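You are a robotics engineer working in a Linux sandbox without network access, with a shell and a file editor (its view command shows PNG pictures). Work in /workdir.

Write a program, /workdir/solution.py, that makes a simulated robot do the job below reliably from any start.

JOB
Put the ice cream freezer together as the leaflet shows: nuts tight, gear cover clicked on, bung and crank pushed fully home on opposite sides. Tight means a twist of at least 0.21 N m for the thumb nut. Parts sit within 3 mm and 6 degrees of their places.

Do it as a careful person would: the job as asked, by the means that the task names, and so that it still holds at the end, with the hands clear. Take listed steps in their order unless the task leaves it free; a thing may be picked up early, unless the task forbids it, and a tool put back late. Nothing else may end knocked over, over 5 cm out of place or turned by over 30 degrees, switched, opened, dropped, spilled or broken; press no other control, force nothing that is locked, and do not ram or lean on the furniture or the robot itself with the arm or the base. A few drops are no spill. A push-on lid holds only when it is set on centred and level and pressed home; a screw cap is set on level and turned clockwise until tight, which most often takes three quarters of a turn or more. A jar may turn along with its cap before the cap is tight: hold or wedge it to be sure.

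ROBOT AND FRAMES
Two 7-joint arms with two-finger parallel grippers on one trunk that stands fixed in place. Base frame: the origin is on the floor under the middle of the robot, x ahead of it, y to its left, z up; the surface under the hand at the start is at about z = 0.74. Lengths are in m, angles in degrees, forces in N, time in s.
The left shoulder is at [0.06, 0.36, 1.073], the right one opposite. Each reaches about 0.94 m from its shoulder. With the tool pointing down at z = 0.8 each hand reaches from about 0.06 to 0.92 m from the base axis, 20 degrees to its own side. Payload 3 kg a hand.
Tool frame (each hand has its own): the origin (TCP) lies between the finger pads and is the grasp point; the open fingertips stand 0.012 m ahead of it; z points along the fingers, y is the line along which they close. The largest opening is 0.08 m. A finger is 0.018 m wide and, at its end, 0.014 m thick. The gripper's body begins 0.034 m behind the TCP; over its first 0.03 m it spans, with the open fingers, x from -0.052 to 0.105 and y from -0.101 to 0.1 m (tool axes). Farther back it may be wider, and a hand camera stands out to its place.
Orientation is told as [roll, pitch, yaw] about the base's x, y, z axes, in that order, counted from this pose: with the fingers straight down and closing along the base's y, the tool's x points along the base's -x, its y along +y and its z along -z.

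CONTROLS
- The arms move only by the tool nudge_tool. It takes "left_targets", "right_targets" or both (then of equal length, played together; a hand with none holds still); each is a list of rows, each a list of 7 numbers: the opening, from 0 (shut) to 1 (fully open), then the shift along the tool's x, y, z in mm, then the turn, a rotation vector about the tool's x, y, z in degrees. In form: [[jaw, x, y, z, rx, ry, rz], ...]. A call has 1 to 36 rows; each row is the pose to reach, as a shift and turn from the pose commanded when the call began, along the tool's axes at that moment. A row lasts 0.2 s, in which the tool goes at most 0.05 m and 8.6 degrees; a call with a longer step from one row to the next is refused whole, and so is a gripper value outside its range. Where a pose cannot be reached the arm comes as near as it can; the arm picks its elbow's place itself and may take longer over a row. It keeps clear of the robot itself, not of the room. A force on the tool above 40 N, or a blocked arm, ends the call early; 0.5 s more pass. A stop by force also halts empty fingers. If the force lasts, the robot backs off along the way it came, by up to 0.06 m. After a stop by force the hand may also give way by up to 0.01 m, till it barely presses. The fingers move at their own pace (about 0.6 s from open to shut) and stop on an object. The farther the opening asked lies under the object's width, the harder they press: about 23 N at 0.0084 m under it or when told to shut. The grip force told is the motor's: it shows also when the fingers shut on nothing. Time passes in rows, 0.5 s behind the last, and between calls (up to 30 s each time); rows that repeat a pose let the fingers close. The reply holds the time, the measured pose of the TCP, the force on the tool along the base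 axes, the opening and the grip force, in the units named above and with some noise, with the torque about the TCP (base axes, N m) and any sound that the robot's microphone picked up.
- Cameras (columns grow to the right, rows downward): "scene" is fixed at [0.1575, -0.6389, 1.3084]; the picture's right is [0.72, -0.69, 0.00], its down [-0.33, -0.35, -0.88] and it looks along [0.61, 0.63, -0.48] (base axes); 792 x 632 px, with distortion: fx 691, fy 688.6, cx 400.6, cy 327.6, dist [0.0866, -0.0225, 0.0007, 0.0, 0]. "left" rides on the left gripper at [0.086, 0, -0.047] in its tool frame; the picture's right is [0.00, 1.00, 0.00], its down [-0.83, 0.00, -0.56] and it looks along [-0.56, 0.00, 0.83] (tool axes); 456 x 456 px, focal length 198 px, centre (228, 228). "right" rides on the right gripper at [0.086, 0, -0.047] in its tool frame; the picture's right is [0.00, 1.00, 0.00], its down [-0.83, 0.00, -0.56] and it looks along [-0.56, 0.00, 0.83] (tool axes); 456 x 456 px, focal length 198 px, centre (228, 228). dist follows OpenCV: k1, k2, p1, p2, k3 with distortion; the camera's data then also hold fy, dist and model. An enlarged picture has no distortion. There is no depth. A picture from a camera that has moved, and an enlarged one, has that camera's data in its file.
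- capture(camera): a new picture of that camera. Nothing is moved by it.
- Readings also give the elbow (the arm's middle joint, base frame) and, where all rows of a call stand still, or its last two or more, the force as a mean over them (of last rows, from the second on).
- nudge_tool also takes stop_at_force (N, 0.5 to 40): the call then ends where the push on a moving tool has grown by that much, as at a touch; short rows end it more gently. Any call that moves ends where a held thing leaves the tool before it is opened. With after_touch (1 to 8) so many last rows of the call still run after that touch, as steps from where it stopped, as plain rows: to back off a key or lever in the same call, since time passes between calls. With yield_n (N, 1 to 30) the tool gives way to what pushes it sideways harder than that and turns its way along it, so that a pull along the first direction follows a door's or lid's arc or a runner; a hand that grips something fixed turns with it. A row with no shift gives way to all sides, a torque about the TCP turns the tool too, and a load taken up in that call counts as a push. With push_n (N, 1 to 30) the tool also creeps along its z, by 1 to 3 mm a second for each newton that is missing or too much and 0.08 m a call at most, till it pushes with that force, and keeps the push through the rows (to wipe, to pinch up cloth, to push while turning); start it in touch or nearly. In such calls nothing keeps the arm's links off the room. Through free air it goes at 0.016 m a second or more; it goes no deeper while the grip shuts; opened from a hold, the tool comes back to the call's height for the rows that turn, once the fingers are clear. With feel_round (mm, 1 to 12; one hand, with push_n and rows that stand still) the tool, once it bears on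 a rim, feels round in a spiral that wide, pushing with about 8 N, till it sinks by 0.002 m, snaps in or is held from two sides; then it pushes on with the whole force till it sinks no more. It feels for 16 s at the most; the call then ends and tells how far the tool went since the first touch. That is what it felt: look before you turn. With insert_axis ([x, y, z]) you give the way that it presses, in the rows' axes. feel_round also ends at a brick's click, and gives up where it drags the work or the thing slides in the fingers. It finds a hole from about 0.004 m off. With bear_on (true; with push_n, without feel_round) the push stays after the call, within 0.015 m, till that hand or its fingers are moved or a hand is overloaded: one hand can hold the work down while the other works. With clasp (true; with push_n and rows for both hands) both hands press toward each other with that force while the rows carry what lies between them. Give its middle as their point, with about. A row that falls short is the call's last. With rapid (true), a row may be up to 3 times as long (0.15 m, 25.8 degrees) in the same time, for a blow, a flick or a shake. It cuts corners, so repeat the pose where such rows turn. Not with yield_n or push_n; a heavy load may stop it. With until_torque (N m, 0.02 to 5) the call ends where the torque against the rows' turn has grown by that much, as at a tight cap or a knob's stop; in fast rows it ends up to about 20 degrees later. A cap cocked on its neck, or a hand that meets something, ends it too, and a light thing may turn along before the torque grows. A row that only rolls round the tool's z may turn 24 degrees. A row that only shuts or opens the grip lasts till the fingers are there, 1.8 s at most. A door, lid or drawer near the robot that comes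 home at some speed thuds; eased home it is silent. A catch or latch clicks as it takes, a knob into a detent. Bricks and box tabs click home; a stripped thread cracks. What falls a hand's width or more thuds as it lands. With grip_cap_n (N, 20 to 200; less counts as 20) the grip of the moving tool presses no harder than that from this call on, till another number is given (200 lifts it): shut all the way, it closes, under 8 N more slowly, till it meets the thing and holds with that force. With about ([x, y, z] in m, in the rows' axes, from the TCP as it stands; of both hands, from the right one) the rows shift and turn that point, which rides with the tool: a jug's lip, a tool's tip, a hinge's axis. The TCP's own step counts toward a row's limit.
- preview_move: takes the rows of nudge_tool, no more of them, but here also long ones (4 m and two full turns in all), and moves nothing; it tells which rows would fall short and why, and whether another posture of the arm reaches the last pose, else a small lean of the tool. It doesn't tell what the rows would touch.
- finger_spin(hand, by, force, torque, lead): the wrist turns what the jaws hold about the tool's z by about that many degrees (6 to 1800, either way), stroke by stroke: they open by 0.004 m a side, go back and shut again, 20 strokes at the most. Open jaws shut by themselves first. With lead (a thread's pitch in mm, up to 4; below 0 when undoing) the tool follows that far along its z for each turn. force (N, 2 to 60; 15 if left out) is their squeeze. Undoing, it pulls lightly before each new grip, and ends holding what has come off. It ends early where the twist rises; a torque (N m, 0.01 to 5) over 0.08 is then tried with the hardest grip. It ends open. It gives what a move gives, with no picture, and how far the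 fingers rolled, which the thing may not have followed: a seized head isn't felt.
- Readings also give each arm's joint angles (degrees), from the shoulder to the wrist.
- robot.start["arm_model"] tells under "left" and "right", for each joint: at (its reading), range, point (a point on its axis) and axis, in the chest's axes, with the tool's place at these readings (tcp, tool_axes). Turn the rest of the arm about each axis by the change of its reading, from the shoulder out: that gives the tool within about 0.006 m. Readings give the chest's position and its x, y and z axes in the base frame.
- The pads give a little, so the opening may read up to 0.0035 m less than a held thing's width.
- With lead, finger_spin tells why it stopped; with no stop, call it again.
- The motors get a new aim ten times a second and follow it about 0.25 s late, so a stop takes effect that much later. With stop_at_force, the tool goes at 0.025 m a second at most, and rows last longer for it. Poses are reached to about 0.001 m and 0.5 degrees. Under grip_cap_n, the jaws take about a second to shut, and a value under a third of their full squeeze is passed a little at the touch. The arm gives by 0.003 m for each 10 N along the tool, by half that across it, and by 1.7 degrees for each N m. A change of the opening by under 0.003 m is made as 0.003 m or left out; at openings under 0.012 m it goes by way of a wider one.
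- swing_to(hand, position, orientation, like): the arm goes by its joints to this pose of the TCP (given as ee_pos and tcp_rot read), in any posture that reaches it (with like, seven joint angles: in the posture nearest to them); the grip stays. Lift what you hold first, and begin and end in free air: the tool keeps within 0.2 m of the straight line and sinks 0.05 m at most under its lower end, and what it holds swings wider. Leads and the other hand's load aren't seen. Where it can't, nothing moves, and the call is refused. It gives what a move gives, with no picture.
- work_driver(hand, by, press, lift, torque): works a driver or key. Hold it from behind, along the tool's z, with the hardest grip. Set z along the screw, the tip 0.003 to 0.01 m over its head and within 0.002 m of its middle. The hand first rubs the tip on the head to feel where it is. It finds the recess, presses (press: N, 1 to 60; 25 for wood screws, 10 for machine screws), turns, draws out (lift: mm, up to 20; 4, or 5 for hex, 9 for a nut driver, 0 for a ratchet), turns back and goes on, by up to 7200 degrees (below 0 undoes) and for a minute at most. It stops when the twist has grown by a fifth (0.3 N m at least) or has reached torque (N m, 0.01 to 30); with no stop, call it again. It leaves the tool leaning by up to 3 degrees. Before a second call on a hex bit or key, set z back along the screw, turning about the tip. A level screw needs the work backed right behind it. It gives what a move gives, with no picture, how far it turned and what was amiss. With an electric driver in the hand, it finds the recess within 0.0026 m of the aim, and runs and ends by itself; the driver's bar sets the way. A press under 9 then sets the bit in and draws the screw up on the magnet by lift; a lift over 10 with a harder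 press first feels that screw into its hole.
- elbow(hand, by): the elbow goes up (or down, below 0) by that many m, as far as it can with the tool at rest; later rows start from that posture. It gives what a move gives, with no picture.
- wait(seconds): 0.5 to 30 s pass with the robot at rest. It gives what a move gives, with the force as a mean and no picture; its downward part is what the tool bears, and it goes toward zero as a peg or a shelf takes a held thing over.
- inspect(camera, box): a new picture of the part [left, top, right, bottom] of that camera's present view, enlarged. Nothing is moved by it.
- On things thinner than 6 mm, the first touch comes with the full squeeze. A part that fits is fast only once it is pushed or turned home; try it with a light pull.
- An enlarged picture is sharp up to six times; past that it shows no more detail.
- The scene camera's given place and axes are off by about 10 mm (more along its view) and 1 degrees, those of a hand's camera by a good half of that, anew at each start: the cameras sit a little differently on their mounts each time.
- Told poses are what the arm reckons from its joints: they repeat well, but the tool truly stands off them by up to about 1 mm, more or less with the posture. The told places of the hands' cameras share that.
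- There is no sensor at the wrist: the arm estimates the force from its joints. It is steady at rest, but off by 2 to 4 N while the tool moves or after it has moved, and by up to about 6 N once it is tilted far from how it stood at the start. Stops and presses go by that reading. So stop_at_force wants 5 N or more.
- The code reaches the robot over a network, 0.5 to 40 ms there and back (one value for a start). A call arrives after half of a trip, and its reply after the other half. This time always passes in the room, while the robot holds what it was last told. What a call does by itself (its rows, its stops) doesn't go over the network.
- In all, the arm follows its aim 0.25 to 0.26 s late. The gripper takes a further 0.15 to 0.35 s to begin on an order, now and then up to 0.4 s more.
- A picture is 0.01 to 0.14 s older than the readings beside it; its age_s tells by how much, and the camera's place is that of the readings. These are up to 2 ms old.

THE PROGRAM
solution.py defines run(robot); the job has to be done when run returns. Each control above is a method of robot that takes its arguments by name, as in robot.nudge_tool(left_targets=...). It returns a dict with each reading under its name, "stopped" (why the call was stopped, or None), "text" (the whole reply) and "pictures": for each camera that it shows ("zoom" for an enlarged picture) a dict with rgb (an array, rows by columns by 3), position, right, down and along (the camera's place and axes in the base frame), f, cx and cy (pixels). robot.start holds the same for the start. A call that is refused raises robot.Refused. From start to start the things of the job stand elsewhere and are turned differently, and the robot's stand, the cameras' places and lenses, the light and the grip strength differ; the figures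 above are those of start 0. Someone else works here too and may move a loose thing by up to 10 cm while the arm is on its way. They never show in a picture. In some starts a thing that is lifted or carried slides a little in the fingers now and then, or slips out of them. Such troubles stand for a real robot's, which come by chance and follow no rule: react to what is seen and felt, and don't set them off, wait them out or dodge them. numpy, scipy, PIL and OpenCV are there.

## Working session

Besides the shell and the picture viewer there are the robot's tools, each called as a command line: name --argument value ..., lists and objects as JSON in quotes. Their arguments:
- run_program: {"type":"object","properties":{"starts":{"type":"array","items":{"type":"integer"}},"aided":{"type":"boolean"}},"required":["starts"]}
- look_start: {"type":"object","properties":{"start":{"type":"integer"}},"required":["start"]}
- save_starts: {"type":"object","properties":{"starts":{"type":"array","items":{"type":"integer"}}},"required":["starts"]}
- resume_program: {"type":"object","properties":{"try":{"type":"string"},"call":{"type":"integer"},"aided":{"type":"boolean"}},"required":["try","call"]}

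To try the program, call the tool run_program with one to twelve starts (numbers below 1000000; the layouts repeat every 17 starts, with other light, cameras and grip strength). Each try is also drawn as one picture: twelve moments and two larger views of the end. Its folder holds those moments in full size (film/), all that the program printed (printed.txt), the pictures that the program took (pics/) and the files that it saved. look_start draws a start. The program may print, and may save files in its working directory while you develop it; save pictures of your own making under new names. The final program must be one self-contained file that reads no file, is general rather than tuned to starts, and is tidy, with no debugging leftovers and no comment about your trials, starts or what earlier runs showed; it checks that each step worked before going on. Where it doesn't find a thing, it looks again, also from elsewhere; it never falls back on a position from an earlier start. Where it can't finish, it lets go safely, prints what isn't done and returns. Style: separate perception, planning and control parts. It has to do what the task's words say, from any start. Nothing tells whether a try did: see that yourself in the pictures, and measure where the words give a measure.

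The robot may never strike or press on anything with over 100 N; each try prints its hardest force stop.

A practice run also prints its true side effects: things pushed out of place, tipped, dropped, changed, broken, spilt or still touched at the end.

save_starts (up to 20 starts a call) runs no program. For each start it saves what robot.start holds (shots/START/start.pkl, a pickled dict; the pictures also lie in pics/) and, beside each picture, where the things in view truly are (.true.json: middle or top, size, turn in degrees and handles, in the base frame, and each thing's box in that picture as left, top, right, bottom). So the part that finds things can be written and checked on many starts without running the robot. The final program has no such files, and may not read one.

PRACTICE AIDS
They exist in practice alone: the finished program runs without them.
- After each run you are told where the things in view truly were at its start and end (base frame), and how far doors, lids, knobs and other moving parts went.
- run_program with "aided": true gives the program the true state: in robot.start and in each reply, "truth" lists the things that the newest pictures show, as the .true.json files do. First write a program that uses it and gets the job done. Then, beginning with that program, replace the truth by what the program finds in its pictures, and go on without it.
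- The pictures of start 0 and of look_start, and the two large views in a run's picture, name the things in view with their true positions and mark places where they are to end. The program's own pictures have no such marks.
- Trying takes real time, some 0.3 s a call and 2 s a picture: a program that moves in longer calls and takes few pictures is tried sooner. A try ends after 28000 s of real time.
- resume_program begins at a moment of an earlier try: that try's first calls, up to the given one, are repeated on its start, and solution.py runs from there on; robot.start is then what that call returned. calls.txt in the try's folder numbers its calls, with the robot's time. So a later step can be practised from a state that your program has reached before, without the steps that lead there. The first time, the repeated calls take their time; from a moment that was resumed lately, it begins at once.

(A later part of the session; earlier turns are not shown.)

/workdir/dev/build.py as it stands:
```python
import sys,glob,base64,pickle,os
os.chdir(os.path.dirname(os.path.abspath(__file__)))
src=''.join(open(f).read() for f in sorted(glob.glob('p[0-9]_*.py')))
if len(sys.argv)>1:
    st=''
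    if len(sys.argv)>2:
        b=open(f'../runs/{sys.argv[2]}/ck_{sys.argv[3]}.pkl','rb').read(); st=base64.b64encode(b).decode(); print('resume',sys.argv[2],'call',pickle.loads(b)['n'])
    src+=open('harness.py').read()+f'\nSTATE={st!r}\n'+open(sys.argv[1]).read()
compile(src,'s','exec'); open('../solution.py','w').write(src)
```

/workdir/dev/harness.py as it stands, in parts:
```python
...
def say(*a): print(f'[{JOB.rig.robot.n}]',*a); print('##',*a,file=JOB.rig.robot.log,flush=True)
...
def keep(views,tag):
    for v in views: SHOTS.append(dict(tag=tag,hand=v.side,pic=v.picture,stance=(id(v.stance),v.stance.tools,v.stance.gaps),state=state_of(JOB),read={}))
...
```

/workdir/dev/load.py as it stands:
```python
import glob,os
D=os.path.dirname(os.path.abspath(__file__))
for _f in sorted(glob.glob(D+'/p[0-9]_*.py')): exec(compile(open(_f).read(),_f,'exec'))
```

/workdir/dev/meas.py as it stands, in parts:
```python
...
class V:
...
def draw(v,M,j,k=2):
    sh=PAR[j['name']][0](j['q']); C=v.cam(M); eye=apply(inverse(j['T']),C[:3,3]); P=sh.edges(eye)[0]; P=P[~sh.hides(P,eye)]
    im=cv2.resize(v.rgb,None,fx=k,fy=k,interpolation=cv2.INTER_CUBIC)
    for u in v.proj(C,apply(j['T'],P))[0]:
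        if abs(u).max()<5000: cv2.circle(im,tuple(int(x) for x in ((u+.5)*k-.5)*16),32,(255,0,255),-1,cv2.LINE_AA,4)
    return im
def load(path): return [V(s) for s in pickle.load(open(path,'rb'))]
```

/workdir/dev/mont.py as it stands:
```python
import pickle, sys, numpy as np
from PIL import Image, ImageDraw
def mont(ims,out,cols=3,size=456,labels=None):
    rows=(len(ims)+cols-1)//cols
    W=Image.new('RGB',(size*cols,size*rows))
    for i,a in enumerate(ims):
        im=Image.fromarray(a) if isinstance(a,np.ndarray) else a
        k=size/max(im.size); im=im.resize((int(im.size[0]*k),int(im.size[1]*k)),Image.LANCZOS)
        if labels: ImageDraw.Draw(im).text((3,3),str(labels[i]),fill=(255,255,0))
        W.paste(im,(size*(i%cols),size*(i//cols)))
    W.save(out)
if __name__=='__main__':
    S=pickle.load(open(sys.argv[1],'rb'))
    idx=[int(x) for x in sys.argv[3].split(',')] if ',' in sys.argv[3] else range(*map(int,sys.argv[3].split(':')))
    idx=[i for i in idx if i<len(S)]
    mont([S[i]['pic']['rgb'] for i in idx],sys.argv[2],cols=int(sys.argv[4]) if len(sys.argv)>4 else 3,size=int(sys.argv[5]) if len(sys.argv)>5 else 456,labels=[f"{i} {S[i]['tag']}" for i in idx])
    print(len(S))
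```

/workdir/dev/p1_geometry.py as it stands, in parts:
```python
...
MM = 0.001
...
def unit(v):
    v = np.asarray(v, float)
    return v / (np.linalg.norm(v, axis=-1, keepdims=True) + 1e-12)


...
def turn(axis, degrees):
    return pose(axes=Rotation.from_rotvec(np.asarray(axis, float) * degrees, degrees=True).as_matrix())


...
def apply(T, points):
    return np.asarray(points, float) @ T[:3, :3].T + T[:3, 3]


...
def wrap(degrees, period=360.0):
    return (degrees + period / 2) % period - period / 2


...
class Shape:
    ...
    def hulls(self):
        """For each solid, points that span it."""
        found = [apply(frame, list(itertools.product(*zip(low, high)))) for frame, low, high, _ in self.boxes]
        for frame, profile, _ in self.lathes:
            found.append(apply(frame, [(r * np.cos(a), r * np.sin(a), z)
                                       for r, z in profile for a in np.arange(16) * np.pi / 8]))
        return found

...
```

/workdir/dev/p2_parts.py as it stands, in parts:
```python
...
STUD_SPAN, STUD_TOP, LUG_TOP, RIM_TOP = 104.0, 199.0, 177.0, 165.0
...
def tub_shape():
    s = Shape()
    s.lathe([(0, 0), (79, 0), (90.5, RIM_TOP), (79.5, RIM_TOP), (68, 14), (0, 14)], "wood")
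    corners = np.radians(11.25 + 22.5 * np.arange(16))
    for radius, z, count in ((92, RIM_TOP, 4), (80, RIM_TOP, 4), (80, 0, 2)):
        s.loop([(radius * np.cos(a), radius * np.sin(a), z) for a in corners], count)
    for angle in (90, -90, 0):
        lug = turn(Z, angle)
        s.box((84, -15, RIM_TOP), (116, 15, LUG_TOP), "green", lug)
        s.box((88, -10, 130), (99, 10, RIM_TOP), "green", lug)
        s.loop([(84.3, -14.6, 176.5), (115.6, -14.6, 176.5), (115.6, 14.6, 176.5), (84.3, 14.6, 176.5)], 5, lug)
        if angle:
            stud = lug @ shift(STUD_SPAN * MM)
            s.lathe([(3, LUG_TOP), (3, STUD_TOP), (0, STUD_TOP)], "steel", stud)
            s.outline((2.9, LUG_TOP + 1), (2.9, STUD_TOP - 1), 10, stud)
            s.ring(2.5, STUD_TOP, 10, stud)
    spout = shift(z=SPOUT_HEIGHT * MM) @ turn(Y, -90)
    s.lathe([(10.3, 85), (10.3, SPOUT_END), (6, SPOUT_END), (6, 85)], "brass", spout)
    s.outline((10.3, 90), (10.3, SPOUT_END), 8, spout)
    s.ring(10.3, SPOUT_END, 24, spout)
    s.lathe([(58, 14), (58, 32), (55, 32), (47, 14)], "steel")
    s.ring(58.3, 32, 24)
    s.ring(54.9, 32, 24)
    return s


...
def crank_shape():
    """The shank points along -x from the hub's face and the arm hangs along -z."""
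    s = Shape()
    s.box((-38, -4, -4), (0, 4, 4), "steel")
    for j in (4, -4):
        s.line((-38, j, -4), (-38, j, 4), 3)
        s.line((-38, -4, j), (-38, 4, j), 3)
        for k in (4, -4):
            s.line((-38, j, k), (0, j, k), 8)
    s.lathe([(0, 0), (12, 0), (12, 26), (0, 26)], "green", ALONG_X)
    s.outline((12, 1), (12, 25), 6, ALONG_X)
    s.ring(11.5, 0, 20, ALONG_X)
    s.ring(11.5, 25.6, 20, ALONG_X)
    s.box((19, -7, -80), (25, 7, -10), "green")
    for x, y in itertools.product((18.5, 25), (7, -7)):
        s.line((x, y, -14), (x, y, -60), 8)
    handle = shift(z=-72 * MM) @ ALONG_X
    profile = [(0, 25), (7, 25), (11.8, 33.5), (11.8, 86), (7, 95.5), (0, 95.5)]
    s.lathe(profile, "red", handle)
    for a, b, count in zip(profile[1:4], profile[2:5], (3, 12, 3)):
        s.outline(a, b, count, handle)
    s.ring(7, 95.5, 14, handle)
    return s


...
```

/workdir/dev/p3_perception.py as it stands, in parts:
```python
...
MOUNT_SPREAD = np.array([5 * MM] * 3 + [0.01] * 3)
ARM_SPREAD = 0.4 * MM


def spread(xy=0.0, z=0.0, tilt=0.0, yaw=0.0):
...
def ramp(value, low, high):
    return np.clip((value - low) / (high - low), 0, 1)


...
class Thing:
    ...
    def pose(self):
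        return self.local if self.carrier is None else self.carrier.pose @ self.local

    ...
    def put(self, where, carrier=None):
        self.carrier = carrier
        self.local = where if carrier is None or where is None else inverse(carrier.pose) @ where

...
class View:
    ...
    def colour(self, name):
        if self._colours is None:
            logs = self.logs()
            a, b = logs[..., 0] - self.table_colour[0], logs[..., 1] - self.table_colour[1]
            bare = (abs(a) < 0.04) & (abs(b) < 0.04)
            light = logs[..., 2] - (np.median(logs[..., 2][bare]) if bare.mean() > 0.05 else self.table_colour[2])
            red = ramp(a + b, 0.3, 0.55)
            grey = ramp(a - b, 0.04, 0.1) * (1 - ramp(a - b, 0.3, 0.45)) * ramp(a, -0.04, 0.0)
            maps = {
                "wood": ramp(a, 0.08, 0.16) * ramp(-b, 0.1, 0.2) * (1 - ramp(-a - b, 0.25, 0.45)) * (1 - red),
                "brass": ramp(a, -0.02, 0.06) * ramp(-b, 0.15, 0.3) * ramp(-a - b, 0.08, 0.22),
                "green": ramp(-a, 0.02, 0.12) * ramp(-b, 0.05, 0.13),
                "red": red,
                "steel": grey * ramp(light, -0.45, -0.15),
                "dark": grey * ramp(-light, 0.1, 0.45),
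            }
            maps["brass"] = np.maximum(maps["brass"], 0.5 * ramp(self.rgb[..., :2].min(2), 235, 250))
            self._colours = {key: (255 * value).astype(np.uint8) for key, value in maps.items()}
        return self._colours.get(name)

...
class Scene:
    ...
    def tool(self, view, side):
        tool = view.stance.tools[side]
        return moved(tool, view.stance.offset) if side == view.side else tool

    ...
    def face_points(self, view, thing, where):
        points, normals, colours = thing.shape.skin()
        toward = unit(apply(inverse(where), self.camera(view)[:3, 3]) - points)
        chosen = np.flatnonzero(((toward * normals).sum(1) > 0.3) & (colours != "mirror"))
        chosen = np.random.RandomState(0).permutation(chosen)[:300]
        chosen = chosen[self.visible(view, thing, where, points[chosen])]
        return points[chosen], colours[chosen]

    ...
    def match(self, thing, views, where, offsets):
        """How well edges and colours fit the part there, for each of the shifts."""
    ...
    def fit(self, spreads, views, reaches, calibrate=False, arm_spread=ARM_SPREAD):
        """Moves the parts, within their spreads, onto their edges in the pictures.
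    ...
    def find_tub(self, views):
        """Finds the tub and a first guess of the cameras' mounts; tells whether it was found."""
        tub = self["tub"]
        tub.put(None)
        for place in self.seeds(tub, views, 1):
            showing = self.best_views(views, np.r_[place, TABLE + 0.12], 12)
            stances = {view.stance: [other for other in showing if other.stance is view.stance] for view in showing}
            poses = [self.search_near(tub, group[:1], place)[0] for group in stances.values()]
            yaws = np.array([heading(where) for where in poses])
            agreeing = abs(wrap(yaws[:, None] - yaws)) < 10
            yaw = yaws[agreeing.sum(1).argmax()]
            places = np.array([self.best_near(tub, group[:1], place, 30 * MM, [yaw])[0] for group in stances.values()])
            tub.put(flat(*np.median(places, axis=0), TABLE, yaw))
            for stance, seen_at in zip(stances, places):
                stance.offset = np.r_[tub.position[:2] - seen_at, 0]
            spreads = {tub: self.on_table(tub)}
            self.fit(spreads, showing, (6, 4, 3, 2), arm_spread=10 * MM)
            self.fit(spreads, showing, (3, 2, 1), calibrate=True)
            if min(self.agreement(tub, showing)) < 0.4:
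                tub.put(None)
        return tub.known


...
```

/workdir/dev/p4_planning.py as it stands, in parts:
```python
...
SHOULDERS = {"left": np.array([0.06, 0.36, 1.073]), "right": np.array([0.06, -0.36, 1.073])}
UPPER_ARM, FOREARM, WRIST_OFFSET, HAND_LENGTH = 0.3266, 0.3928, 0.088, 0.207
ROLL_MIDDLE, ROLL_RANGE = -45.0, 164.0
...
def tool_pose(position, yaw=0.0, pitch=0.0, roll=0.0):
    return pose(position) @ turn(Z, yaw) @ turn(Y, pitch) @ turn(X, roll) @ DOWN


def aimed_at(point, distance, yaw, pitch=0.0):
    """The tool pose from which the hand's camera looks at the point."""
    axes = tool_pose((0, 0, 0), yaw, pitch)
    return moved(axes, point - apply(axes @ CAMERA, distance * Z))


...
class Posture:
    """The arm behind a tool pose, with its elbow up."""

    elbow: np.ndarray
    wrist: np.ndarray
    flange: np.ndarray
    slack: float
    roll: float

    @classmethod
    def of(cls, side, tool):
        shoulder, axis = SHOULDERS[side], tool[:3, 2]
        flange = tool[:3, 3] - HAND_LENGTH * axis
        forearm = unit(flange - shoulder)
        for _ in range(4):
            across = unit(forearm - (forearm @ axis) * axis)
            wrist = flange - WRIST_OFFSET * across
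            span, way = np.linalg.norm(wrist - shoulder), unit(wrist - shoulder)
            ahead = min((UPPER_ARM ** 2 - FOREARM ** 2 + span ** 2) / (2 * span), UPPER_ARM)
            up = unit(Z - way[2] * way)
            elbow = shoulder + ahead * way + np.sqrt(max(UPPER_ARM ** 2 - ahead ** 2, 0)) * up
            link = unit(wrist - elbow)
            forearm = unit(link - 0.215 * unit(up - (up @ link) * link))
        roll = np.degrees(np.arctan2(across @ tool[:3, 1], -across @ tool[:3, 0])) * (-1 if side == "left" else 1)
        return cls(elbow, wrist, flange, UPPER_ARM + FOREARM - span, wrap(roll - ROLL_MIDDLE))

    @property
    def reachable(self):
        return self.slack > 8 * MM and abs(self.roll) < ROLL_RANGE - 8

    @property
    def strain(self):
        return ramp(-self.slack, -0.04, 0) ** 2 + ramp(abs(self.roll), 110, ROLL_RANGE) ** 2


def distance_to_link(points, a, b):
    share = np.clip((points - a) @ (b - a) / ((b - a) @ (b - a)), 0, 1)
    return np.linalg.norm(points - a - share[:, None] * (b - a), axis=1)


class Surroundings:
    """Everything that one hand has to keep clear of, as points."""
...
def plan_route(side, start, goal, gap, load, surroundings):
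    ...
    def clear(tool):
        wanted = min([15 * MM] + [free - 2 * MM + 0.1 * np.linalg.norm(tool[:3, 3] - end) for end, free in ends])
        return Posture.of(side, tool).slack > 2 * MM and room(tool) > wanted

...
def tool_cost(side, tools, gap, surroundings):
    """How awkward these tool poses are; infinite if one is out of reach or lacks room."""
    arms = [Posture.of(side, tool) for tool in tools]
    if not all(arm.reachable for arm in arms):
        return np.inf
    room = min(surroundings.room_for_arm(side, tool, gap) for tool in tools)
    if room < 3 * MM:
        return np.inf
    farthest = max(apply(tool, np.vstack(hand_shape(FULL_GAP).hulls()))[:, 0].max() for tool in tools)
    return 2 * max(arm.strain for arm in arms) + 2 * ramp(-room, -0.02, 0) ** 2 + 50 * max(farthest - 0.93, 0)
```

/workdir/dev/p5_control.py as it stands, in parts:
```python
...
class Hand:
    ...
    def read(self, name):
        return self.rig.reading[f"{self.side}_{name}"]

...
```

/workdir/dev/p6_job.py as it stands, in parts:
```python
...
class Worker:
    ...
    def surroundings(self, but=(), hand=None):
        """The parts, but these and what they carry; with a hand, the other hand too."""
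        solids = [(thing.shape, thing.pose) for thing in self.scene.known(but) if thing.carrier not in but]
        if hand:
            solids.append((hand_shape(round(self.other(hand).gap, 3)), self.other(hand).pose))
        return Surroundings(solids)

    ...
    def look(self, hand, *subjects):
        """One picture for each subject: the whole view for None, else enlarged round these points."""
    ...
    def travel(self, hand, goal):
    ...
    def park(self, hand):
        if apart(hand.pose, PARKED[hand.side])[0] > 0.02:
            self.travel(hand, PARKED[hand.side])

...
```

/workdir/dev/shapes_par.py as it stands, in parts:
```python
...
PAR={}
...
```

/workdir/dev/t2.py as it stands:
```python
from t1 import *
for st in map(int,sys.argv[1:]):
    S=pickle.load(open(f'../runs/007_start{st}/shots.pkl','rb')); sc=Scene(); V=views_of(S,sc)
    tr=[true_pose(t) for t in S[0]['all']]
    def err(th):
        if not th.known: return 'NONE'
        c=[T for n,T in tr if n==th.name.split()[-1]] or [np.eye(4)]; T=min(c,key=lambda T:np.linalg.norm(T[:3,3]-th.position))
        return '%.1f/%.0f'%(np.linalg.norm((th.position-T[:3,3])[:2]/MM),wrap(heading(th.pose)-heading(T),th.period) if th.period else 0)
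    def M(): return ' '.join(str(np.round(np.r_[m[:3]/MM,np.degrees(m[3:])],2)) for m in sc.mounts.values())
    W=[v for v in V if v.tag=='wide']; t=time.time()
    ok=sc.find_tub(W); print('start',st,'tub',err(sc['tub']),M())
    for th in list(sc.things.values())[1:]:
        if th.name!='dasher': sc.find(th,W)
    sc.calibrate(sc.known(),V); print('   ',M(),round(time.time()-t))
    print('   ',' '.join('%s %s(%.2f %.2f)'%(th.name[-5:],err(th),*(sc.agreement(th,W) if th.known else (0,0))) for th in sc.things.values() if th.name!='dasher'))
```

```bash
cd /workdir/dev; export OMP_NUM_THREADS=1; python3 - <<'E'
s=open('p3_perception.py').read()
s=s.replace("""        chosen = np.flatnonzero(((toward * normals).sum(1) > 0.3) & (colours != "mirror"))
        chosen = np.random.RandomState(0).permutation(chosen)[:300]
""","""        facing = np.random.RandomState(0).permutation(np.flatnonzero((toward * normals).sum(1) > 0.3))
        chosen = np.concatenate([facing[colours[facing] == name][:150] for name in COLOURS])
""")
s=s.replace("ARM_SPREAD = 0.4 * MM\n","ARM_SPREAD = 0.4 * MM\nCOLOURS = (\"wood\", \"brass\", \"green\", \"red\", \"steel\", \"dark\")\n")
s=s.replace("return self._colours.get(name)","return self._colours[name]")
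s=s.replace("""            self.fit(spreads, showing, (3, 2, 1), calibrate=True)
""","""            turns = [tub.pose @ turn(Z, 22.5 * k) for k in range(16)]
            tub.put(max(turns, key=lambda where: self.match(tub, showing, where, np.zeros((1, 3)))[0]))
            self.fit(spreads, showing, (3, 2, 1), calibrate=True)
""")
open('p3_perception.py','w').write(s)
s=open('p2_parts.py').read()
s=s.replace('(0, STUD_TOP)], "steel"','(0, STUD_TOP)], "mirror"').replace('(47, 14)], "steel"','(47, 14)], "mirror"').replace('(0, 4, 4), "steel"','(0, 4, 4), "mirror"')
open('p2_parts.py','w').write(s)
s=open('t2.py').read()
s=s.replace("    for th in list(sc.things","    print('    turns',np.round([sc.match(sc['tub'],W,sc['tub'].pose@turn(Z,22.5*k),np.zeros((1,3)))[0] for k in (0,1,4,8,12,15)],2))\n    for th in list(sc.things").replace(",M())",")").replace("print('   ',M(),round(time.time()-t))","pass")
open('t2.py','w').write(s)
E
(python3 t2.py 0 1 2 4 6 9 > /tmp/o1 &  python3 t2.py 11 12 13 14 15 20 > /tmp/o2; wait); cat /tmp/o1 /tmp/o2; python3 build.py x.py
```

```text
start 0 tub 1.2/0
    turns [1.08 0.71 0.87 0.9  0.93 0.71]
    tub 1.3/1(0.82 0.82) frame 1.0/0(0.74 0.79) cover 1.2/0(0.53 0.80) crank 1.8/0(0.79 0.74) block 1.4/-0(0.88 0.87) can 1.1/0(0.68 0.87) lid 0.6/0(0.80 0.90) gear 1.3/-2(0.66 0.72) bung 0.9/1(0.74 0.88) t nut 0.4/0(0.89 0.78) d nut 0.9/0(0.89 0.76)
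start 1 tub 1.0/-0
    turns [1.12 0.72 0.85 0.95 0.95 0.74]
    tub 0.8/-0(0.86 0.82) frame 2.3/-0(0.78 0.77) cover 2.8/0(0.58 0.84) crank 2.5/0(0.77 0.81) block 0.6/0(0.87 0.91) can 0.7/0(0.78 0.92) lid 0.3/0(0.84 0.88) gear 0.2/0(0.70 0.77) bung 0.6/2(0.78 0.84) t nut 1.1/0(0.94 0.78) d nut 1.2/0(0.91 0.70)
start 2 tub 0.8/0
    turns [1.1  0.73 0.84 0.92 0.93 0.73]
    tub 1.0/0(0.85 0.80) frame 0.6/-0(0.74 0.85) cover 2.2/0(0.58 0.80) crank 0.9/0(0.71 0.80) block 1.5/0(0.82 0.87) can 1.2/0(0.71 0.88) lid 1.8/0(0.77 0.88) gear 1.9/7(0.66 0.75) bung 1.0/2(0.76 0.84) t nut 0.8/0(0.94 0.82) d nut 0.9/0(0.86 0.72)
start 4 tub 0.6/-0
    turns [1.07 0.71 0.84 0.9  0.93 0.69]
    tub 0.9/0(0.79 0.81) frame 1.4/0(0.71 0.87) cover 4.1/0(0.57 0.78) crank 0.9/-1(0.71 0.79) block 1.0/-0(0.79 0.88) can 0.9/0(0.65 0.89) lid 0.4/0(0.80 0.91) gear 1.5/-3(0.57 0.78) bung 0.6/2(0.75 0.84) t nut 0.4/0(0.88 0.81) d nut 0.6/0(0.86 0.78)
start 6 tub 0.3/1
    turns [1.08 0.72 0.86 0.91 0.92 0.71]
    tub 0.3/1(0.83 0.79) frame 1.2/0(0.75 0.84) cover 1.3/0(0.59 0.81) crank 1.6/0(0.87 0.75) block 1015.3/-28(0.84 0.91) can 1.0/0(0.76 0.93) lid 0.3/0(0.79 0.89) gear 1.5/1(0.64 0.76) bung 0.3/0(0.79 0.88) t nut 0.2/0(0.90 0.82) d nut 0.3/0(0.92 0.76)
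start 9 tub 0.2/0
    turns [1.07 0.69 0.79 0.89 0.89 0.7 ]
    tub 0.0/0(0.83 0.80) frame 1.7/-0(0.74 0.84) cover 2.4/0(0.56 0.79) crank 1.8/0(0.76 0.79) block 1.2/0(0.83 0.89) can 2.0/0(0.79 0.84) lid 0.3/0(0.81 0.90) gear 0.8/2(0.73 0.85) bung 0.8/1(0.73 0.86) t nut 0.6/0(0.89 0.81) d nut 0.4/0(0.87 0.79)
start 11 tub 0.9/0
    turns [1.07 0.73 0.83 0.9  0.89 0.72]
    tub 0.6/0(0.79 0.82) frame 1.5/-0(0.76 0.83) cover 1.9/0(0.56 0.83) crank 1.3/0(0.77 0.81) block 0.5/-0(0.79 0.86) can 0.7/0(0.66 0.87) lid 0.6/0(0.77 0.88) gear 1.0/-0(0.63 0.77) bung 0.3/0(0.74 0.86) t nut 0.6/0(0.91 0.90) d nut 0.5/0(0.92 0.81)
start 12 tub 1.4/0
    turns [1.11 0.72 0.83 0.93 0.93 0.76]
    tub 1.5/0(0.84 0.85) frame 2.8/-0(0.77 0.86) cover 2.0/0(0.58 0.83) crank 2.8/0(0.86 0.83) block 990.9/9(0.84 0.92) can 1.7/0(0.79 0.92) lid 1.9/0(0.80 0.71) gear 1.7/0(0.69 0.82) bung 420.6/-152(0.56 0.54) t nut 2.1/0(0.96 0.76) d nut 1.8/0(0.94 0.63)
start 13 tub 0.2/-1
    turns [1.11 0.73 0.85 0.93 0.93 0.73]
    tub 0.5/-0(0.82 0.83) frame 0.5/0(0.80 0.52) cover 1.4/0(0.54 0.82) crank 1.2/-0(0.79 0.80) block 1.1/-1(0.85 0.87) can 1.3/0(0.71 0.90) lid 1.1/0(0.77 0.88) gear 1.9/1(0.64 0.70) bung 0.8/1(0.74 0.85) t nut 0.6/0(0.96 0.75) d nut 0.6/0(0.88 0.76)
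start 14 tub 0.2/1
    turns [1.08 0.71 0.83 0.9  0.89 0.71]
    tub 0.7/1(0.82 0.80) frame 1.1/0(0.72 0.85) cover 1.4/0(0.57 0.79) crank 1.8/-0(0.76 0.75) block 1.7/0(0.80 0.90) can 1.3/0(0.69 0.85) lid 1.3/0(0.83 0.89) gear 1.8/9(0.63 0.75) bung 1.1/1(0.79 0.86) t nut 1.0/0(0.87 0.81) d nut 0.9/0(0.92 0.76)
start 15 tub 1.0/0
    turns [1.1  0.73 0.84 0.93 0.95 0.75]
    tub 1.1/0(0.83 0.81) frame 1.8/-0(0.74 0.87) cover 1.1/0(0.59 0.82) crank 2.1/0(0.79 0.81) block 1.2/-0(0.81 0.92) can 1.1/0(0.77 0.91) lid 0.5/0(0.79 0.89) gear 0.9/0(0.68 0.72) bung 1.0/-0(0.76 0.85) t nut 0.4/0(0.94 0.74) d nut 0.6/0(0.93 0.64)
start 20 tub 1.3/0
    turns [1.1  0.73 0.86 0.91 0.92 0.72]
    tub 1.0/1(0.86 0.80) frame 1.7/0(0.76 0.87) cover 1.5/0(0.55 0.84) crank 2.0/1(0.80 0.80) block 0.7/0(0.81 0.91) can 0.6/0(0.81 0.91) lid 1.2/0(0.78 0.86) gear 1.4/1(0.67 0.77) bung 0.4/1(0.78 0.86) t nut 1.1/0(0.92 0.84) d nut 0.6/0(0.94 0.85)
```

run_program --starts '[0]' --aided true

```text
start 0: the program ran to its end; ended at 76 s after 66 calls; force stops 0; side effects: none; picture: runs/009_start0/film.png
truly, at the start (base frame, m): wooden freezer tub middle [0.77, 0.102, 0.839], turned -94.0 degrees; cream can middle [0.816, 0.296, 0.81], turned -102.0 degrees; dasher middle [0.861, 0.423, 0.841], turned -85.0 degrees; can lid middle [0.674, 0.299, 0.754], turned -87.0 degrees; gear frame middle [0.75, -0.122, 0.755], turned -95.0 degrees; drive gear middle [0.661, 0.439, 0.751], turned -73.0 degrees; freezer crank middle [0.599, -0.276, 0.752], turned -83.0 degrees; wooden bung middle [0.583, 0.291, 0.75], turned -81.0 degrees; gear cover middle [0.788, -0.272, 0.761], turned 33.0 degrees; thumb nut middle [0.577, 0.187, 0.747], turned 31.0 degrees; thumb nut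 middle [0.595, 0.122, 0.747], turned -29.0 degrees
truly, at the end (base frame, m): wooden freezer tub middle [0.77, 0.102, 0.839], turned -94.0 degrees; cream can middle [0.816, 0.296, 0.81], turned -102.0 degrees; dasher middle [0.861, 0.423, 0.841], turned -85.0 degrees; can lid middle [0.674, 0.299, 0.754], turned -87.0 degrees; gear frame middle [0.75, -0.122, 0.755], turned -95.0 degrees; drive gear middle [0.661, 0.439, 0.751], turned -73.0 degrees; freezer crank middle [0.599, -0.276, 0.752], turned -83.0 degrees; wooden bung middle [0.583, 0.291, 0.75], turned -81.0 degrees; gear cover middle [0.788, -0.272, 0.761], turned 33.0 degrees; thumb nut middle [0.577, 0.187, 0.747], turned 31.0 degrees; thumb nut middle [0.595, 0.122, 0.747], turned -29.0 degrees; dasher block middle [0.861, 0.423, 0.751], turned -85.0 degrees
[21] checkpoint survey
[21] tub [771.2 106.  740. ] rot [ -0.   -0.  -93.4]
[21] frame [753.9 -87.7 740. ] rot [ -0.   -0.  -94.5]
[21] cover [ 789.1 -270.5  740. ] rot [-0.  0.  0.]
[21] crank [ 561.2 -253.9  752. ] rot [ 90.    0.  -82.5]
[21] block [861.  424.9 740. ] rot [ 0.  -0.   4.6]
[21] can [816.7 296.8 740. ] rot [-0.  0.  0.]
[21] lid [674.3 299.2 740. ] rot [ 0. -0. -0.]
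[21] gear [661.2 439.9 740. ] rot [-0.   0.  16.2]
[21] bung [583.5 291.7 740. ] rot [ -0.    0.  -79.1]
[21] first nut [577.7 187.  740. ] rot [-0. -0. -0.]
[21] second nut [595.4 122.  740. ] rot [-0. -0. -0.]
[63] lid 0 -35 the left arm fell short
[64] first nut 0 -35 the left arm fell short
[65] gear 0 -35 the left arm fell short
[65] can 0 33 no clear way for the left hand
Traceback (most recent call last):
  File "solution.py", line 1329, in run
    try: experiment(JOB)
         ~~~~~~~~~~^^^^^
  File "solution.py", line 1353, in experiment
    j.park(L)
    ~~~~~~^^^
  File "solution.py", line 1255, in park
    self.travel(hand, PARKED[hand.side])
    ~~~~~~~~~~~^^^^^^^^^^^^^^^^^^^^^^^^^
  File "solution.py", line 1250, in travel
    if hand.follow([tool for leg in legs for tool in leg[:-1:2] + leg[-1:]]):
       ~~~~~~~~~~~^^^^^^^^^^^^^^^^^^^^^^^^^^^^^^^^^^^^^^^^^^^^^^^^^^^^^^^^^^
  File "solution.py", line 1185, in follow
    raise Trouble(f"the {self.side} arm fell short")
<run_path>.Trouble: the left arm fell short

[66] real s 61
```

```bash
cd /workdir; wc -l dev/p*.py; tail -9 runs/009_start0/log.txt | cut -c1-700
```

```text
  237 dev/p1_geometry.py
  203 dev/p2_parts.py
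  479 dev/p3_perception.py
  195 dev/p4_planning.py
   84 dev/p5_control.py
   75 dev/p6_job.py
 1273 total
63 nudge_tool left 21 [1.0, -3.6, -91.7, 62.6, 43.4, -5.7, 158.4] {} -> [0.6309, 0.2509, 0.9412] [-0.2, -19.3, 93.5] F [-0.1, 1.9, 0.2] M [-0.13, -0.19, 0.06] gap 0.0799   2.3s
## lid 0 -35 the left arm fell short
64 nudge_tool left 18 [1.0, 94.0, 118.7, 96.5, 42.6, -11.9, 83.4] {} -> [0.6319, 0.2519, 0.941] [-0.2, -19.3, 93.4] F [-0.8, 1.1, 0.0] M [-0.05, -0.08, -0.06] gap 0.0799   0.8s
## first nut 0 -35 the left arm fell short
65 nudge_tool left 21 [1.0, -50.2, 7.8, 62.8, 61.4, -0.8, 151.1] {} -> [0.6318, 0.2518, 0.941] [-0.2, -19.3, 93.5] F [-0.9, 1.2, 0.0] M [-0.05, -0.09, -0.06] gap 0.0799   0.5s
## gear 0 -35 the left arm fell short
## can 0 33 no clear way for the left hand
66 nudge_tool left 16 [1.0, -305.2, 196.0, -83.5, 14.7, 15.1, 118.1] {} -> [0.6318, 0.2518, 0.941] [-0.2, -19.3, 93.5] F [-0.7, 1.2, 0.0] M [-0.05, -0.08, -0.05] gap 0.0799   0.6s
## real s 61
```

```bash
cd /workdir; grep -n nudge runs/009_start0/log.txt | sed -n 9,22p | cut -c1-200; tail -5 runs/009_start0/calls.txt | cut -c1-300; python3 - <<'E'
import pickle
S=pickle.load(open('runs/009_start0/shots.pkl','rb'))
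l=None
for s in S:
    r=s['state']['reading']
    if r['clock']!=l: print(r['left_tcp_rot'],r['left_joint angles'],r['left_elbow'])
    l=r['clock']
print(S[0]['state']['reading']['text'])
E
```

```text
9:21 nudge_tool right 18 [1.0, -195.6, -480.3, -34.8, 9.1, -4.1, -69.5] {} -> [0.4204, -0.5005, 1.1187] [0.2, 4.9, 25.2] F [-1.8, -2.0, 1.4] M [0.26, -0.25, 0.06] gap 0.0799   2.1s
22:22 nudge_tool left 15 [1.0, -386.0, -105.0, 143.3, 0.5, -30.0, 5.1] {} -> [0.7135, 0.2463, 0.943] [0.3, -24.9, -30.1] F [-1.6, 0.3, 1.5] M [-0.11, -0.2, 0.1] gap 0.0799   6.0s
23:27 nudge_tool left 4 [1.0, -16.3, 24.8, -19.5, 7.1, 9.8, 18.8] {} -> [0.7312, 0.2653, 0.9675] [0.1, -15.3, -50.3] F [-0.5, -0.8, -0.6] M [0.16, -0.04, 0.05] gap 0.0799   0.7s
24:32 nudge_tool left 6 [1.0, -39.5, 34.9, -29.8, 5.4, 14.6, 39.5] {} -> [0.7772, 0.2642, 1.0065] [-0.3, 0.0, -90.0] F [-1.5, -0.1, -0.9] M [-0.02, -0.13, 0.22] gap 0.0799   0.8s
25:37 nudge_tool left 13 [1.0, -54.4, -81.6, 70.6, -23.7, -23.7, -87.7] {} -> [0.696, 0.2101, 0.9367] [0.1, -30.1, 0.2] F [-0.8, 0.0, 0.7] M [0.03, -0.24, -0.02] gap 0.0799   1.5s
26:42 nudge_tool left 18 [1.0, -102.9, 9.8, 2.2, 23.0, 20.9, 129.8] {} -> [0.7862, 0.2194, 0.9864] [0.1, 9.7, -130.2] F [-1.4, 0.0, -1.6] M [0.06, -0.16, 0.12] gap 0.0799   1.8s
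27:47 nudge_tool left 18 [1.0, -178.0, -50.1, -45.0, -17.4, -18.1, -130.2] {} -> [0.6297, 0.1119, 0.9998] [0.0, -25.4, 0.1] F [1.0, 0.4, 0.5] M [0.1, 0.13, -0.14] gap 0.0799   1.9s
28:52 nudge_tool left 9 [1.0, -31.0, -16.1, 5.3, -18.3, 14.0, -57.2] {} -> [0.6598, 0.0954, 1.0074] [0.5, -10.0, 60.0] F [-0.7, 0.5, 0.2] M [-0.07, 0.0, -0.01] gap 0.0799   1.1s
29:57 nudge_tool left 10 [1.0, -38.0, -22.3, -30.1, -7.5, 31.4, 60.5] {} -> [0.6952, 0.1125, 1.0442] [0.1, 25.1, 0.0] F [-0.1, -0.5, -0.8] M [0.07, -0.22, 0.05] gap 0.0799   1.2s
30:62 nudge_tool left 22 [1.0, 10.5, 84.6, 73.5, -32.6, -6.6, 157.5] {} -> [0.6551, 0.1964, 0.9814] [0.1, -1.5, -160.9] F [-0.8, -0.1, 1.4] M [0.1, 0.01, 0.14] gap 0.0799   2.4s
31:63 nudge_tool left 21 [1.0, -3.6, -91.7, 62.6, 43.4, -5.7, 158.4] {} -> [0.6309, 0.2509, 0.9412] [-0.2, -19.3, 93.5] F [-0.1, 1.9, 0.2] M [-0.13, -0.19, 0.06] gap 0.0799   2.3s
33:64 nudge_tool left 18 [1.0, 94.0, 118.7, 96.5, 42.6, -11.9, 83.4] {} -> [0.6319, 0.2519, 0.941] [-0.2, -19.3, 93.4] F [-0.8, 1.1, 0.0] M [-0.05, -0.08, -0.06] gap 0.0799   0.8s
35:65 nudge_tool left 21 [1.0, -50.2, 7.8, 62.8, 61.4, -0.8, 151.1] {} -> [0.6318, 0.2518, 0.941] [-0.2, -19.3, 93.5] F [-0.9, 1.2, 0.0] M [-0.05, -0.09, -0.06] gap 0.0799   0.5s
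38:66 nudge_tool left 16 [1.0, -305.2, 196.0, -83.5, 14.7, 15.1, 118.1] {} -> [0.6318, 0.2518, 0.941] [-0.2, -19.3, 93.5] F [-0.7, 1.2, 0.0] M [-0.05, -0.08, -0.05] gap 0.0799   0.6s
62 67.7 s nudge_tool
63 71.8 s nudge_tool
64 73.6 s nudge_tool
65 74.5 s nudge_tool
66 75.7 s nudge_tool
[0.3, -24.9, -30.1] [16.3, 21.3, -5.9, 117.4, 29.5, 20.0, -44.8] [0.2461, 0.3138, 1.3379]
[0.1, -15.3, -50.3] [14.4, 23.8, -8.8, 105.0, 21.2, 42.1, -58.2] [0.259, 0.3221, 1.329]
[-0.3, 0.0, -90.0] [12.4, 35.5, -6.5, 77.0, 4.1, 68.1, -84.5] [0.306, 0.316, 1.2828]
[0.1, -30.1, 0.2] [46.1, 24.0, -31.0, 124.0, 15.7, 6.7, 5.6] [0.225, 0.2499, 1.3331]
[0.1, 9.7, -130.2] [11.6, 36.5, 1.6, 79.4, -11.0, 60.0, -112.2] [0.3091, 0.3071, 1.278]
[0.0, -25.4, 0.1] [43.1, 9.8, -19.5, 125.8, -18.5, 22.8, 40.3] [0.174, 0.291, 1.371]
[0.5, -10.0, 60.0] [47.2, 23.5, -24.1, 98.8, -0.8, 59.1, 85.4] [0.217, 0.2401, 1.333]
[0.1, 25.1, 0.0] [22.4, 49.9, -8.2, 44.8, 13.6, 109.7, 17.6] [0.3373, 0.2589, 1.2138]
clock: 42.2
left_ee_pos: [0.7135, 0.2463, 0.943]
left_tcp_rot: [0.3, -24.9, -30.1]
left_contact_force: [-1.6, 0.3, 1.5]
left_wrist_torque: [-0.11, -0.2, 0.1]
left_finger_gap: 0.0799
left_grip_force: 0.0
left_joint angles: [16.3, 21.3, -5.9, 117.4, 29.5, 20.0, -44.8]
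left_elbow: [0.2461, 0.3138, 1.3379]
right_ee_pos: [0.4204, -0.5003, 1.1187]
right_tcp_rot: [0.2, 4.9, 25.2]
right_contact_force: [-0.6, -2.0, 2.0]
right_wrist_torque: [0.24, -0.08, -0.11]
right_finger_gap: 0.0799
right_grip_force: 0.0
right_joint angles: [7.9, -30.9, -23.7, 138.6, -15.3, 74.8, -32.9]
right_elbow: [-0.032, -0.4062, 1.383]
left joints allow a turn about the tool's z of: [220.0, -180.0]
chest position: [0.0001, -0.0001, 1.073]
chest axes: [[1.0, 0.0, 0.0001], [0.0, 1.0, 0.0], [-0.0001, 0.0, 1.0]]
```

```bash
cd /workdir/dev; export OMP_NUM_THREADS=1; python3 - <<'E'
s=open('p4_planning.py').read()
a=s.index("    slack: float"); b=s.index("def distance_to_link")
s=s[:a]+'''    slack: float
    swivel: float
    bend: float
    roll: float

    @classmethod
    def of(cls, side, tool):
        shoulder, axis = SHOULDERS[side], tool[:3, 2]
        flange = tool[:3, 3] - HAND_LENGTH * axis
        forearm = unit(unit(flange - shoulder) + 0.3 * Z)
        for _ in range(4):
            across = unit(forearm - (forearm @ axis) * axis)
            wrist = flange - WRIST_OFFSET * across
            span, way = np.linalg.norm(wrist - shoulder), unit(wrist - shoulder)
            ahead = min((UPPER_ARM ** 2 - FOREARM ** 2 + span ** 2) / (2 * span), UPPER_ARM)
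            up = unit(Z - way[2] * way)
            elbow = shoulder + ahead * way + np.sqrt(max(UPPER_ARM ** 2 - ahead ** 2, 0)) * up
            link = unit(wrist - elbow)
            forearm = unit(link + 0.215 * unit(up - (up @ link) * link))
        sideways = np.cross(way, up)
        swivel = np.degrees(np.arctan2(axis @ sideways, axis @ np.cross(forearm, sideways)))
        bend = np.degrees(np.arccos(np.clip(forearm @ axis, -1, 1)))
        roll = np.degrees(np.arctan2(across @ tool[:3, 1], -across @ tool[:3, 0])) * (-1 if side == "left" else 1)
        return cls(elbow, wrist, flange, UPPER_ARM + FOREARM - span, swivel, bend, wrap(roll - ROLL_MIDDLE))

    def possible(self, margin=1.0):
        return (self.slack > 2 * MM + 6 * MM * margin and abs(self.roll) < ROLL_RANGE - 10 * margin
                and self.bend > 6 + 10 * margin and abs(self.swivel) < 130 - 15 * margin)

    @property
    def strain(self):
        return ramp(-self.slack, -0.04, 0) ** 2 + ramp(abs(self.roll), 110, ROLL_RANGE) ** 2 + ramp(-self.bend, -35, -10) ** 2


'''+s[b:]
s=s.replace("Posture.of(side, tool).slack > 2 * MM and room","Posture.of(side, tool).possible(0) and room").replace("arm.reachable for","arm.possible() for")
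open('p4_planning.py','w').write(s)
E
cat > t3.py <<'E'
from t1 import *
for f in ('004_start0','009_start0','005_start0'):
    S=pickle.load(open(f'../runs/{f}/shots.pkl','rb'))
    last=None
    for s in S[::4]:
        r=s['read'] or s['state']['reading'];h=s['hand']
        if h=='scene': continue
        T=tool_pose(r[h+'_ee_pos'],*r[h+'_tcp_rot'][::-1]); p=Posture.of(h,T)
        if last is not None and np.allclose(last,T): continue
        last=T; print(h,np.round(r[h+'_tcp_rot']),r[h+'_joint angles'][4:],round(p.swivel),round(p.bend),round(p.roll+ROLL_MIDDLE))
E
python3 t3.py; python3 mont.py ../runs/009_start0/shots.pkl /tmp/a.png 0,1,2,5,8,9,13,17,20,21,22,25,26,29,31 5 380
```

```text
right [ 0. -0. -0.] [-0.7, 33.5, 10.0] 0 58 10
right [-0.  0. 60.] [-8.5, 54.0, -50.8] 0 78 -55
right [-0. -0.  0.] [-2.3, 52.4, 22.4] 0 77 21
right [ -0.  20. -40.] [15.2, 82.2, 51.7] -17 106 57
left [  0.  -0. -50.] [-8.2, 31.4, -27.4] 0 55 -33
left [-0. 20. 40.] [15.4, 55.3, 32.1] 14 79 37
left [-0. -0. -0.] [1.3, 36.5, -8.9] 0 61 -8
left [0. 0. 0.] [1.1, 71.7, -5.5] 0 96 -5
left [ -0.   0. -60.] [-4.6, 82.3, -68.4] 0 107 -70
left [ 0. -0.  0.] [-0.4, 62.1, 6.1] 0 86 6
left [ -4.  13. -31.] [-4.4, 103.4, -27.6] -3 128 -29
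left [ 0. -0.  0.] [0.4, 66.0, 22.1] 0 90 22
left [ -3.  13. -30.] [-0.8, 106.5, -11.6] 1 130 -12
left [  0. -25. -30.] [29.5, 20.0, -44.8] 13 42 -30
left [  0. -15. -50.] [21.2, 42.1, -58.2] 12 65 -49
left [ -0.   0. -90.] [4.1, 68.1, -84.5] 0 92 -82
left [  0. -30.   0.] [15.7, 6.7, 5.6] -14 31 25
left [   0.   10. -130.] [-11.0, 60.0, -112.2] -9 84 -116
left [  0. -25.   0.] [-18.5, 22.8, 40.3] -15 47 34
left [  0. -10.  60.] [-0.8, 59.1, 85.4] -10 84 88
left [ 0. 25.  0.] [13.6, 109.7, 17.6] 10 133 24
right [  0. -56.  90.] [61.1, 61.4, -108.5] -57 76 -92
32
```

View /tmp/a.png

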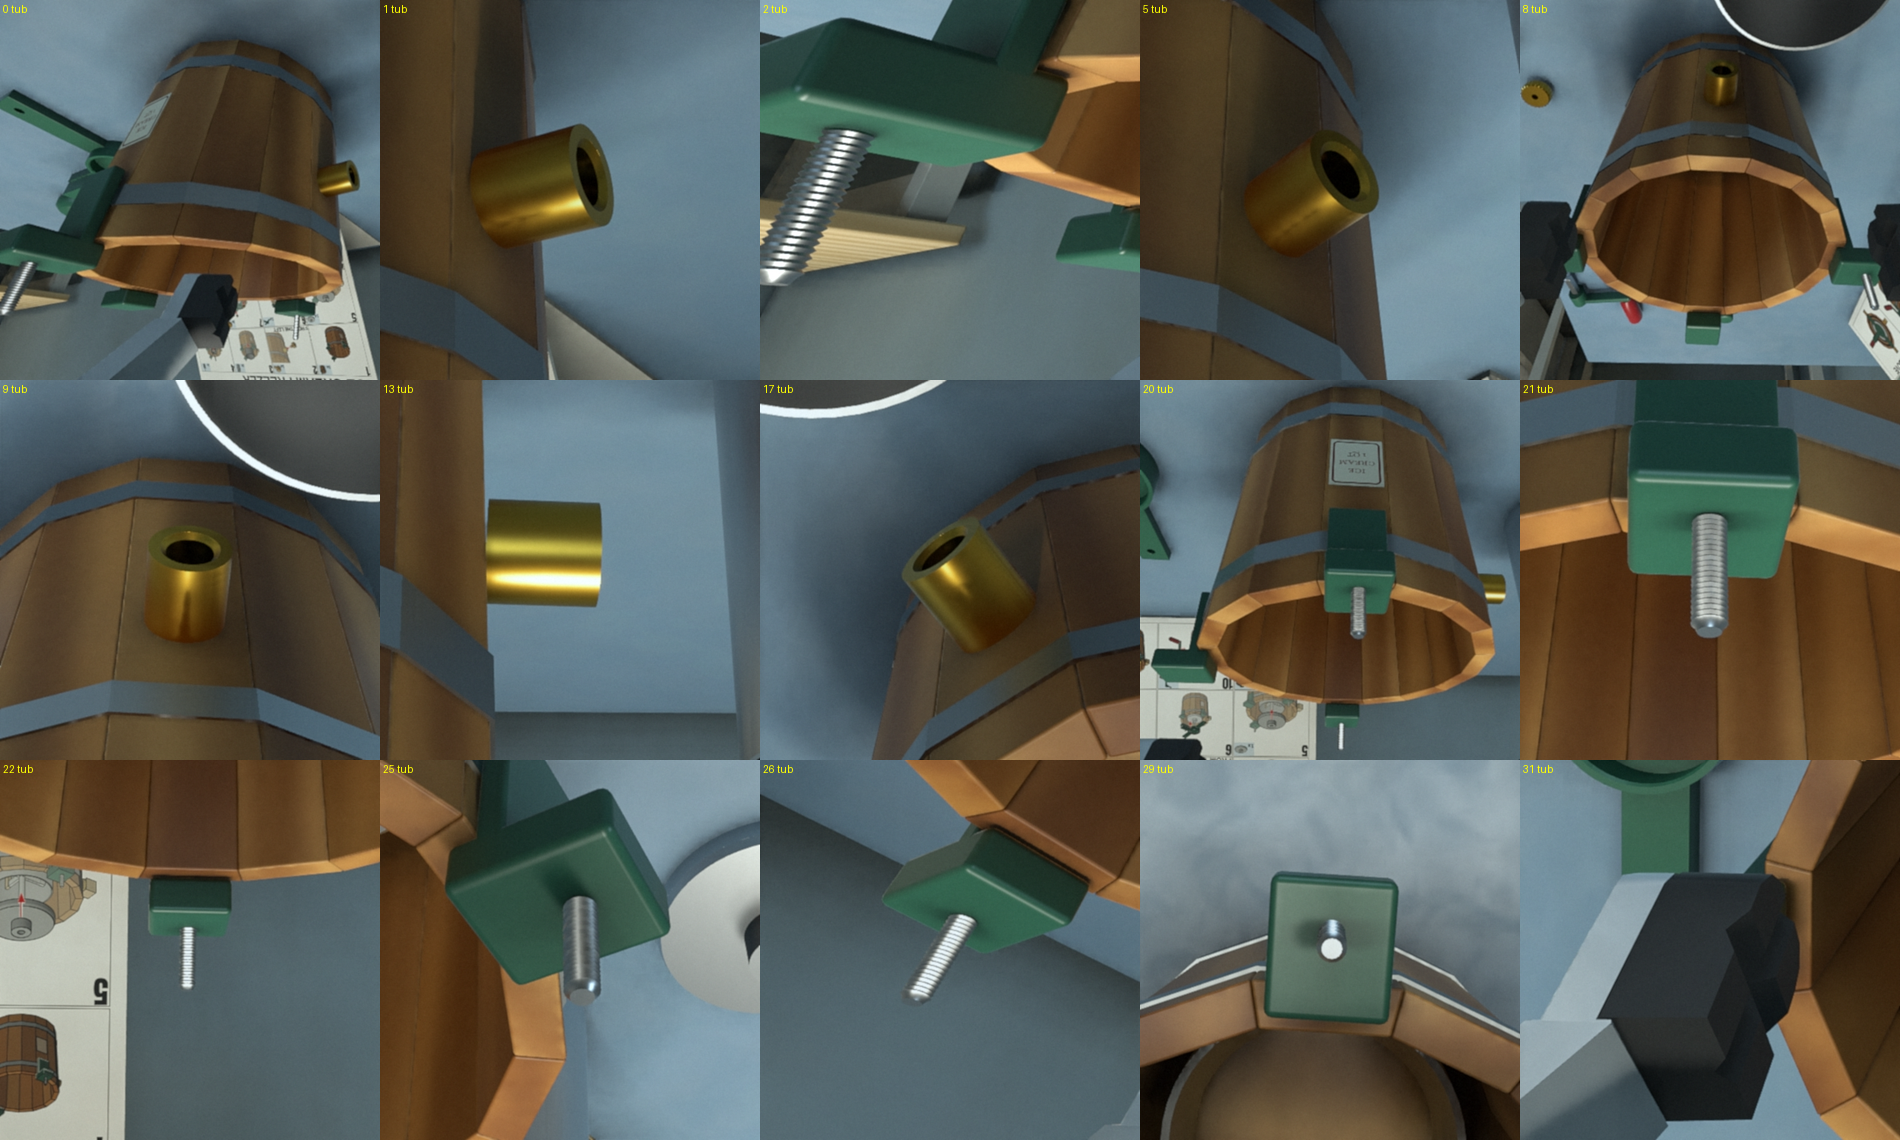

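```bash
cd /workdir/dev; export OMP_NUM_THREADS=1; sed -i 's/forearm = unit(link + 0.215/forearm = unit(link - 0.215/; s/forearm = unit(unit(flange - shoulder) + 0.3 \* Z)/forearm = unit(unit(flange - shoulder) - 0.3 * Z)/' p4_planning.py; python3 t3.py | tail -11; cat > x.py <<'E'
def experiment(j):
    sc=j.scene
    L,R=j.hands['left'],j.hands['right']; tub=sc['tub']
    def shot(h,point,dist,yaw,pitch,subs,tag):
        g=aimed_at(point,dist,yaw,pitch)
        if not np.isfinite(tool_cost(h.side,[g],.08,j.surroundings(hand=h))): say(tag,yaw,pitch,'no',Posture.of(h.side,g)); return
        try: j.travel(h,g)
        except Trouble as e: say(tag,yaw,pitch,e); return
        v=j.look(h,*subs); keep(v,tag)
    def ball(T,p,r): return apply(T,(np.array(p)+r*np.r_[np.eye(3),-np.eye(3)])*MM)
    for n,yaw in (('lid',-90),('first nut',-90),('gear',-90)):
        shot(L,sc[n].middle,.2,yaw,-35,[apply(sc[n].pose,np.vstack(sc[n].shape.hulls()))],n)
    shot(L,sc['can'].position,.33,-100,33,[ball(sc['can'].pose,(0,0,20),50)],'can')
    j.park(L)
    f=sc['frame']; so=ball(f.pose,(106,0,18),16)
    for yaw,pitch,d in ((70,-20,.19),(100,-25,.2),(90,-40,.24),(30,-10,.2)): shot(R,so.mean(0),d,yaw,pitch,[apply(f.pose,np.vstack(f.shape.hulls())),so],'frame')
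    c=sc['cover']
    for yaw,pitch,d in ((90,-40,.24),(60,-30,.22),(30,0,.2),(90,10,.2),(0,0,.2)): shot(R,c.middle,d,yaw,pitch,[apply(c.pose,np.vstack(c.shape.hulls()))],'cover')
    j.park(R)
E
python3 build.py x.py 009_start0 survey
cat > m8.py <<'E'
from meas import *
S=pickle.load(open('../runs/009_start0/shots.pkl','rb')); VS=[V(s) for s in S]; st=S[0]['state']
M={h:np.r_[m,0] for h,m in st['mounts'].items()}; print({h:np.round(np.r_[m[:3]/MM,np.degrees(m[3:6])],2) for h,m in M.items()})
J=[dict(name='tub',views=VS,T=st['things']['tub'][0],q=dict(PAR['tub'][1],zp=105,x0=84,hl=177,hr=32,rr=58,rr2=55,hf=14),dof=[0,1,5],fix=['hr','rr','rr2','rf','hf'])]
fit(J,M,[.002,.002,.0015,.001,.001,.0007])
mont([draw(VS[i],M,J[0]) for i in (1,9,13,21,22,25,29,20)],'../pics/m1.png',4,480)
E
python3 m8.py
```

```text
left [ 0. -0.  0.] [0.4, 66.0, 22.1] 0 66 22
left [ -3.  13. -30.] [-0.8, 106.5, -11.6] 1 106 -12
left [  0. -25. -30.] [29.5, 20.0, -44.8] 25 19 -42
left [  0. -15. -50.] [21.2, 42.1, -58.2] 16 41 -55
left [ -0.   0. -90.] [4.1, 68.1, -84.5] 0 68 -82
left [  0. -30.   0.] [15.7, 6.7, 5.6] -26 10 58
left [   0.   10. -130.] [-11.0, 60.0, -112.2] -10 60 -113
left [  0. -25.   0.] [-18.5, 22.8, 40.3] -25 24 46
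left [  0. -10.  60.] [-0.8, 59.1, 85.4] -12 60 92
left [ 0. 25.  0.] [13.6, 109.7, 17.6] 8 109 20
right [  0. -56.  90.] [61.1, 61.4, -108.5] -64 64 -110
resume 009_start0 call 21
{'left': array([-0.83,  0.19, -8.64, -0.25, -0.35, -0.43]), 'right': array([-1.23,  6.64, 10.69, -0.14,  0.45, -0.52])}
[('tub', 3157, 0.23)]
{'left': (array([-1.09,  0.55, -7.48]), array([-0.2 , -0.33, -0.21])), 'right': (array([0., 0., 0.]), array([0., 0., 0.]))}
tub [0.7708 0.1058 0.74  ] -93.65 {'h': 164.73, 'ro': 91.7, 'ri': 79.78, 'rb': 81.4, 'hl': 177.24, 'wl': 13.83, 'x0': 83.82, 'x1': 115.75, 'x2': 115.98, 'ys': 103.75, 'rs': 2.79, 'hs': 198.77, 'zp': 105.18, 'rp': 10.82, 'rq': 7.71, 'xp': 109.81, 'rr': 58.0, 'rr2': 55.0, 'hr': 32.0, 'rf': 47.0, 'hf': 14.0}
```

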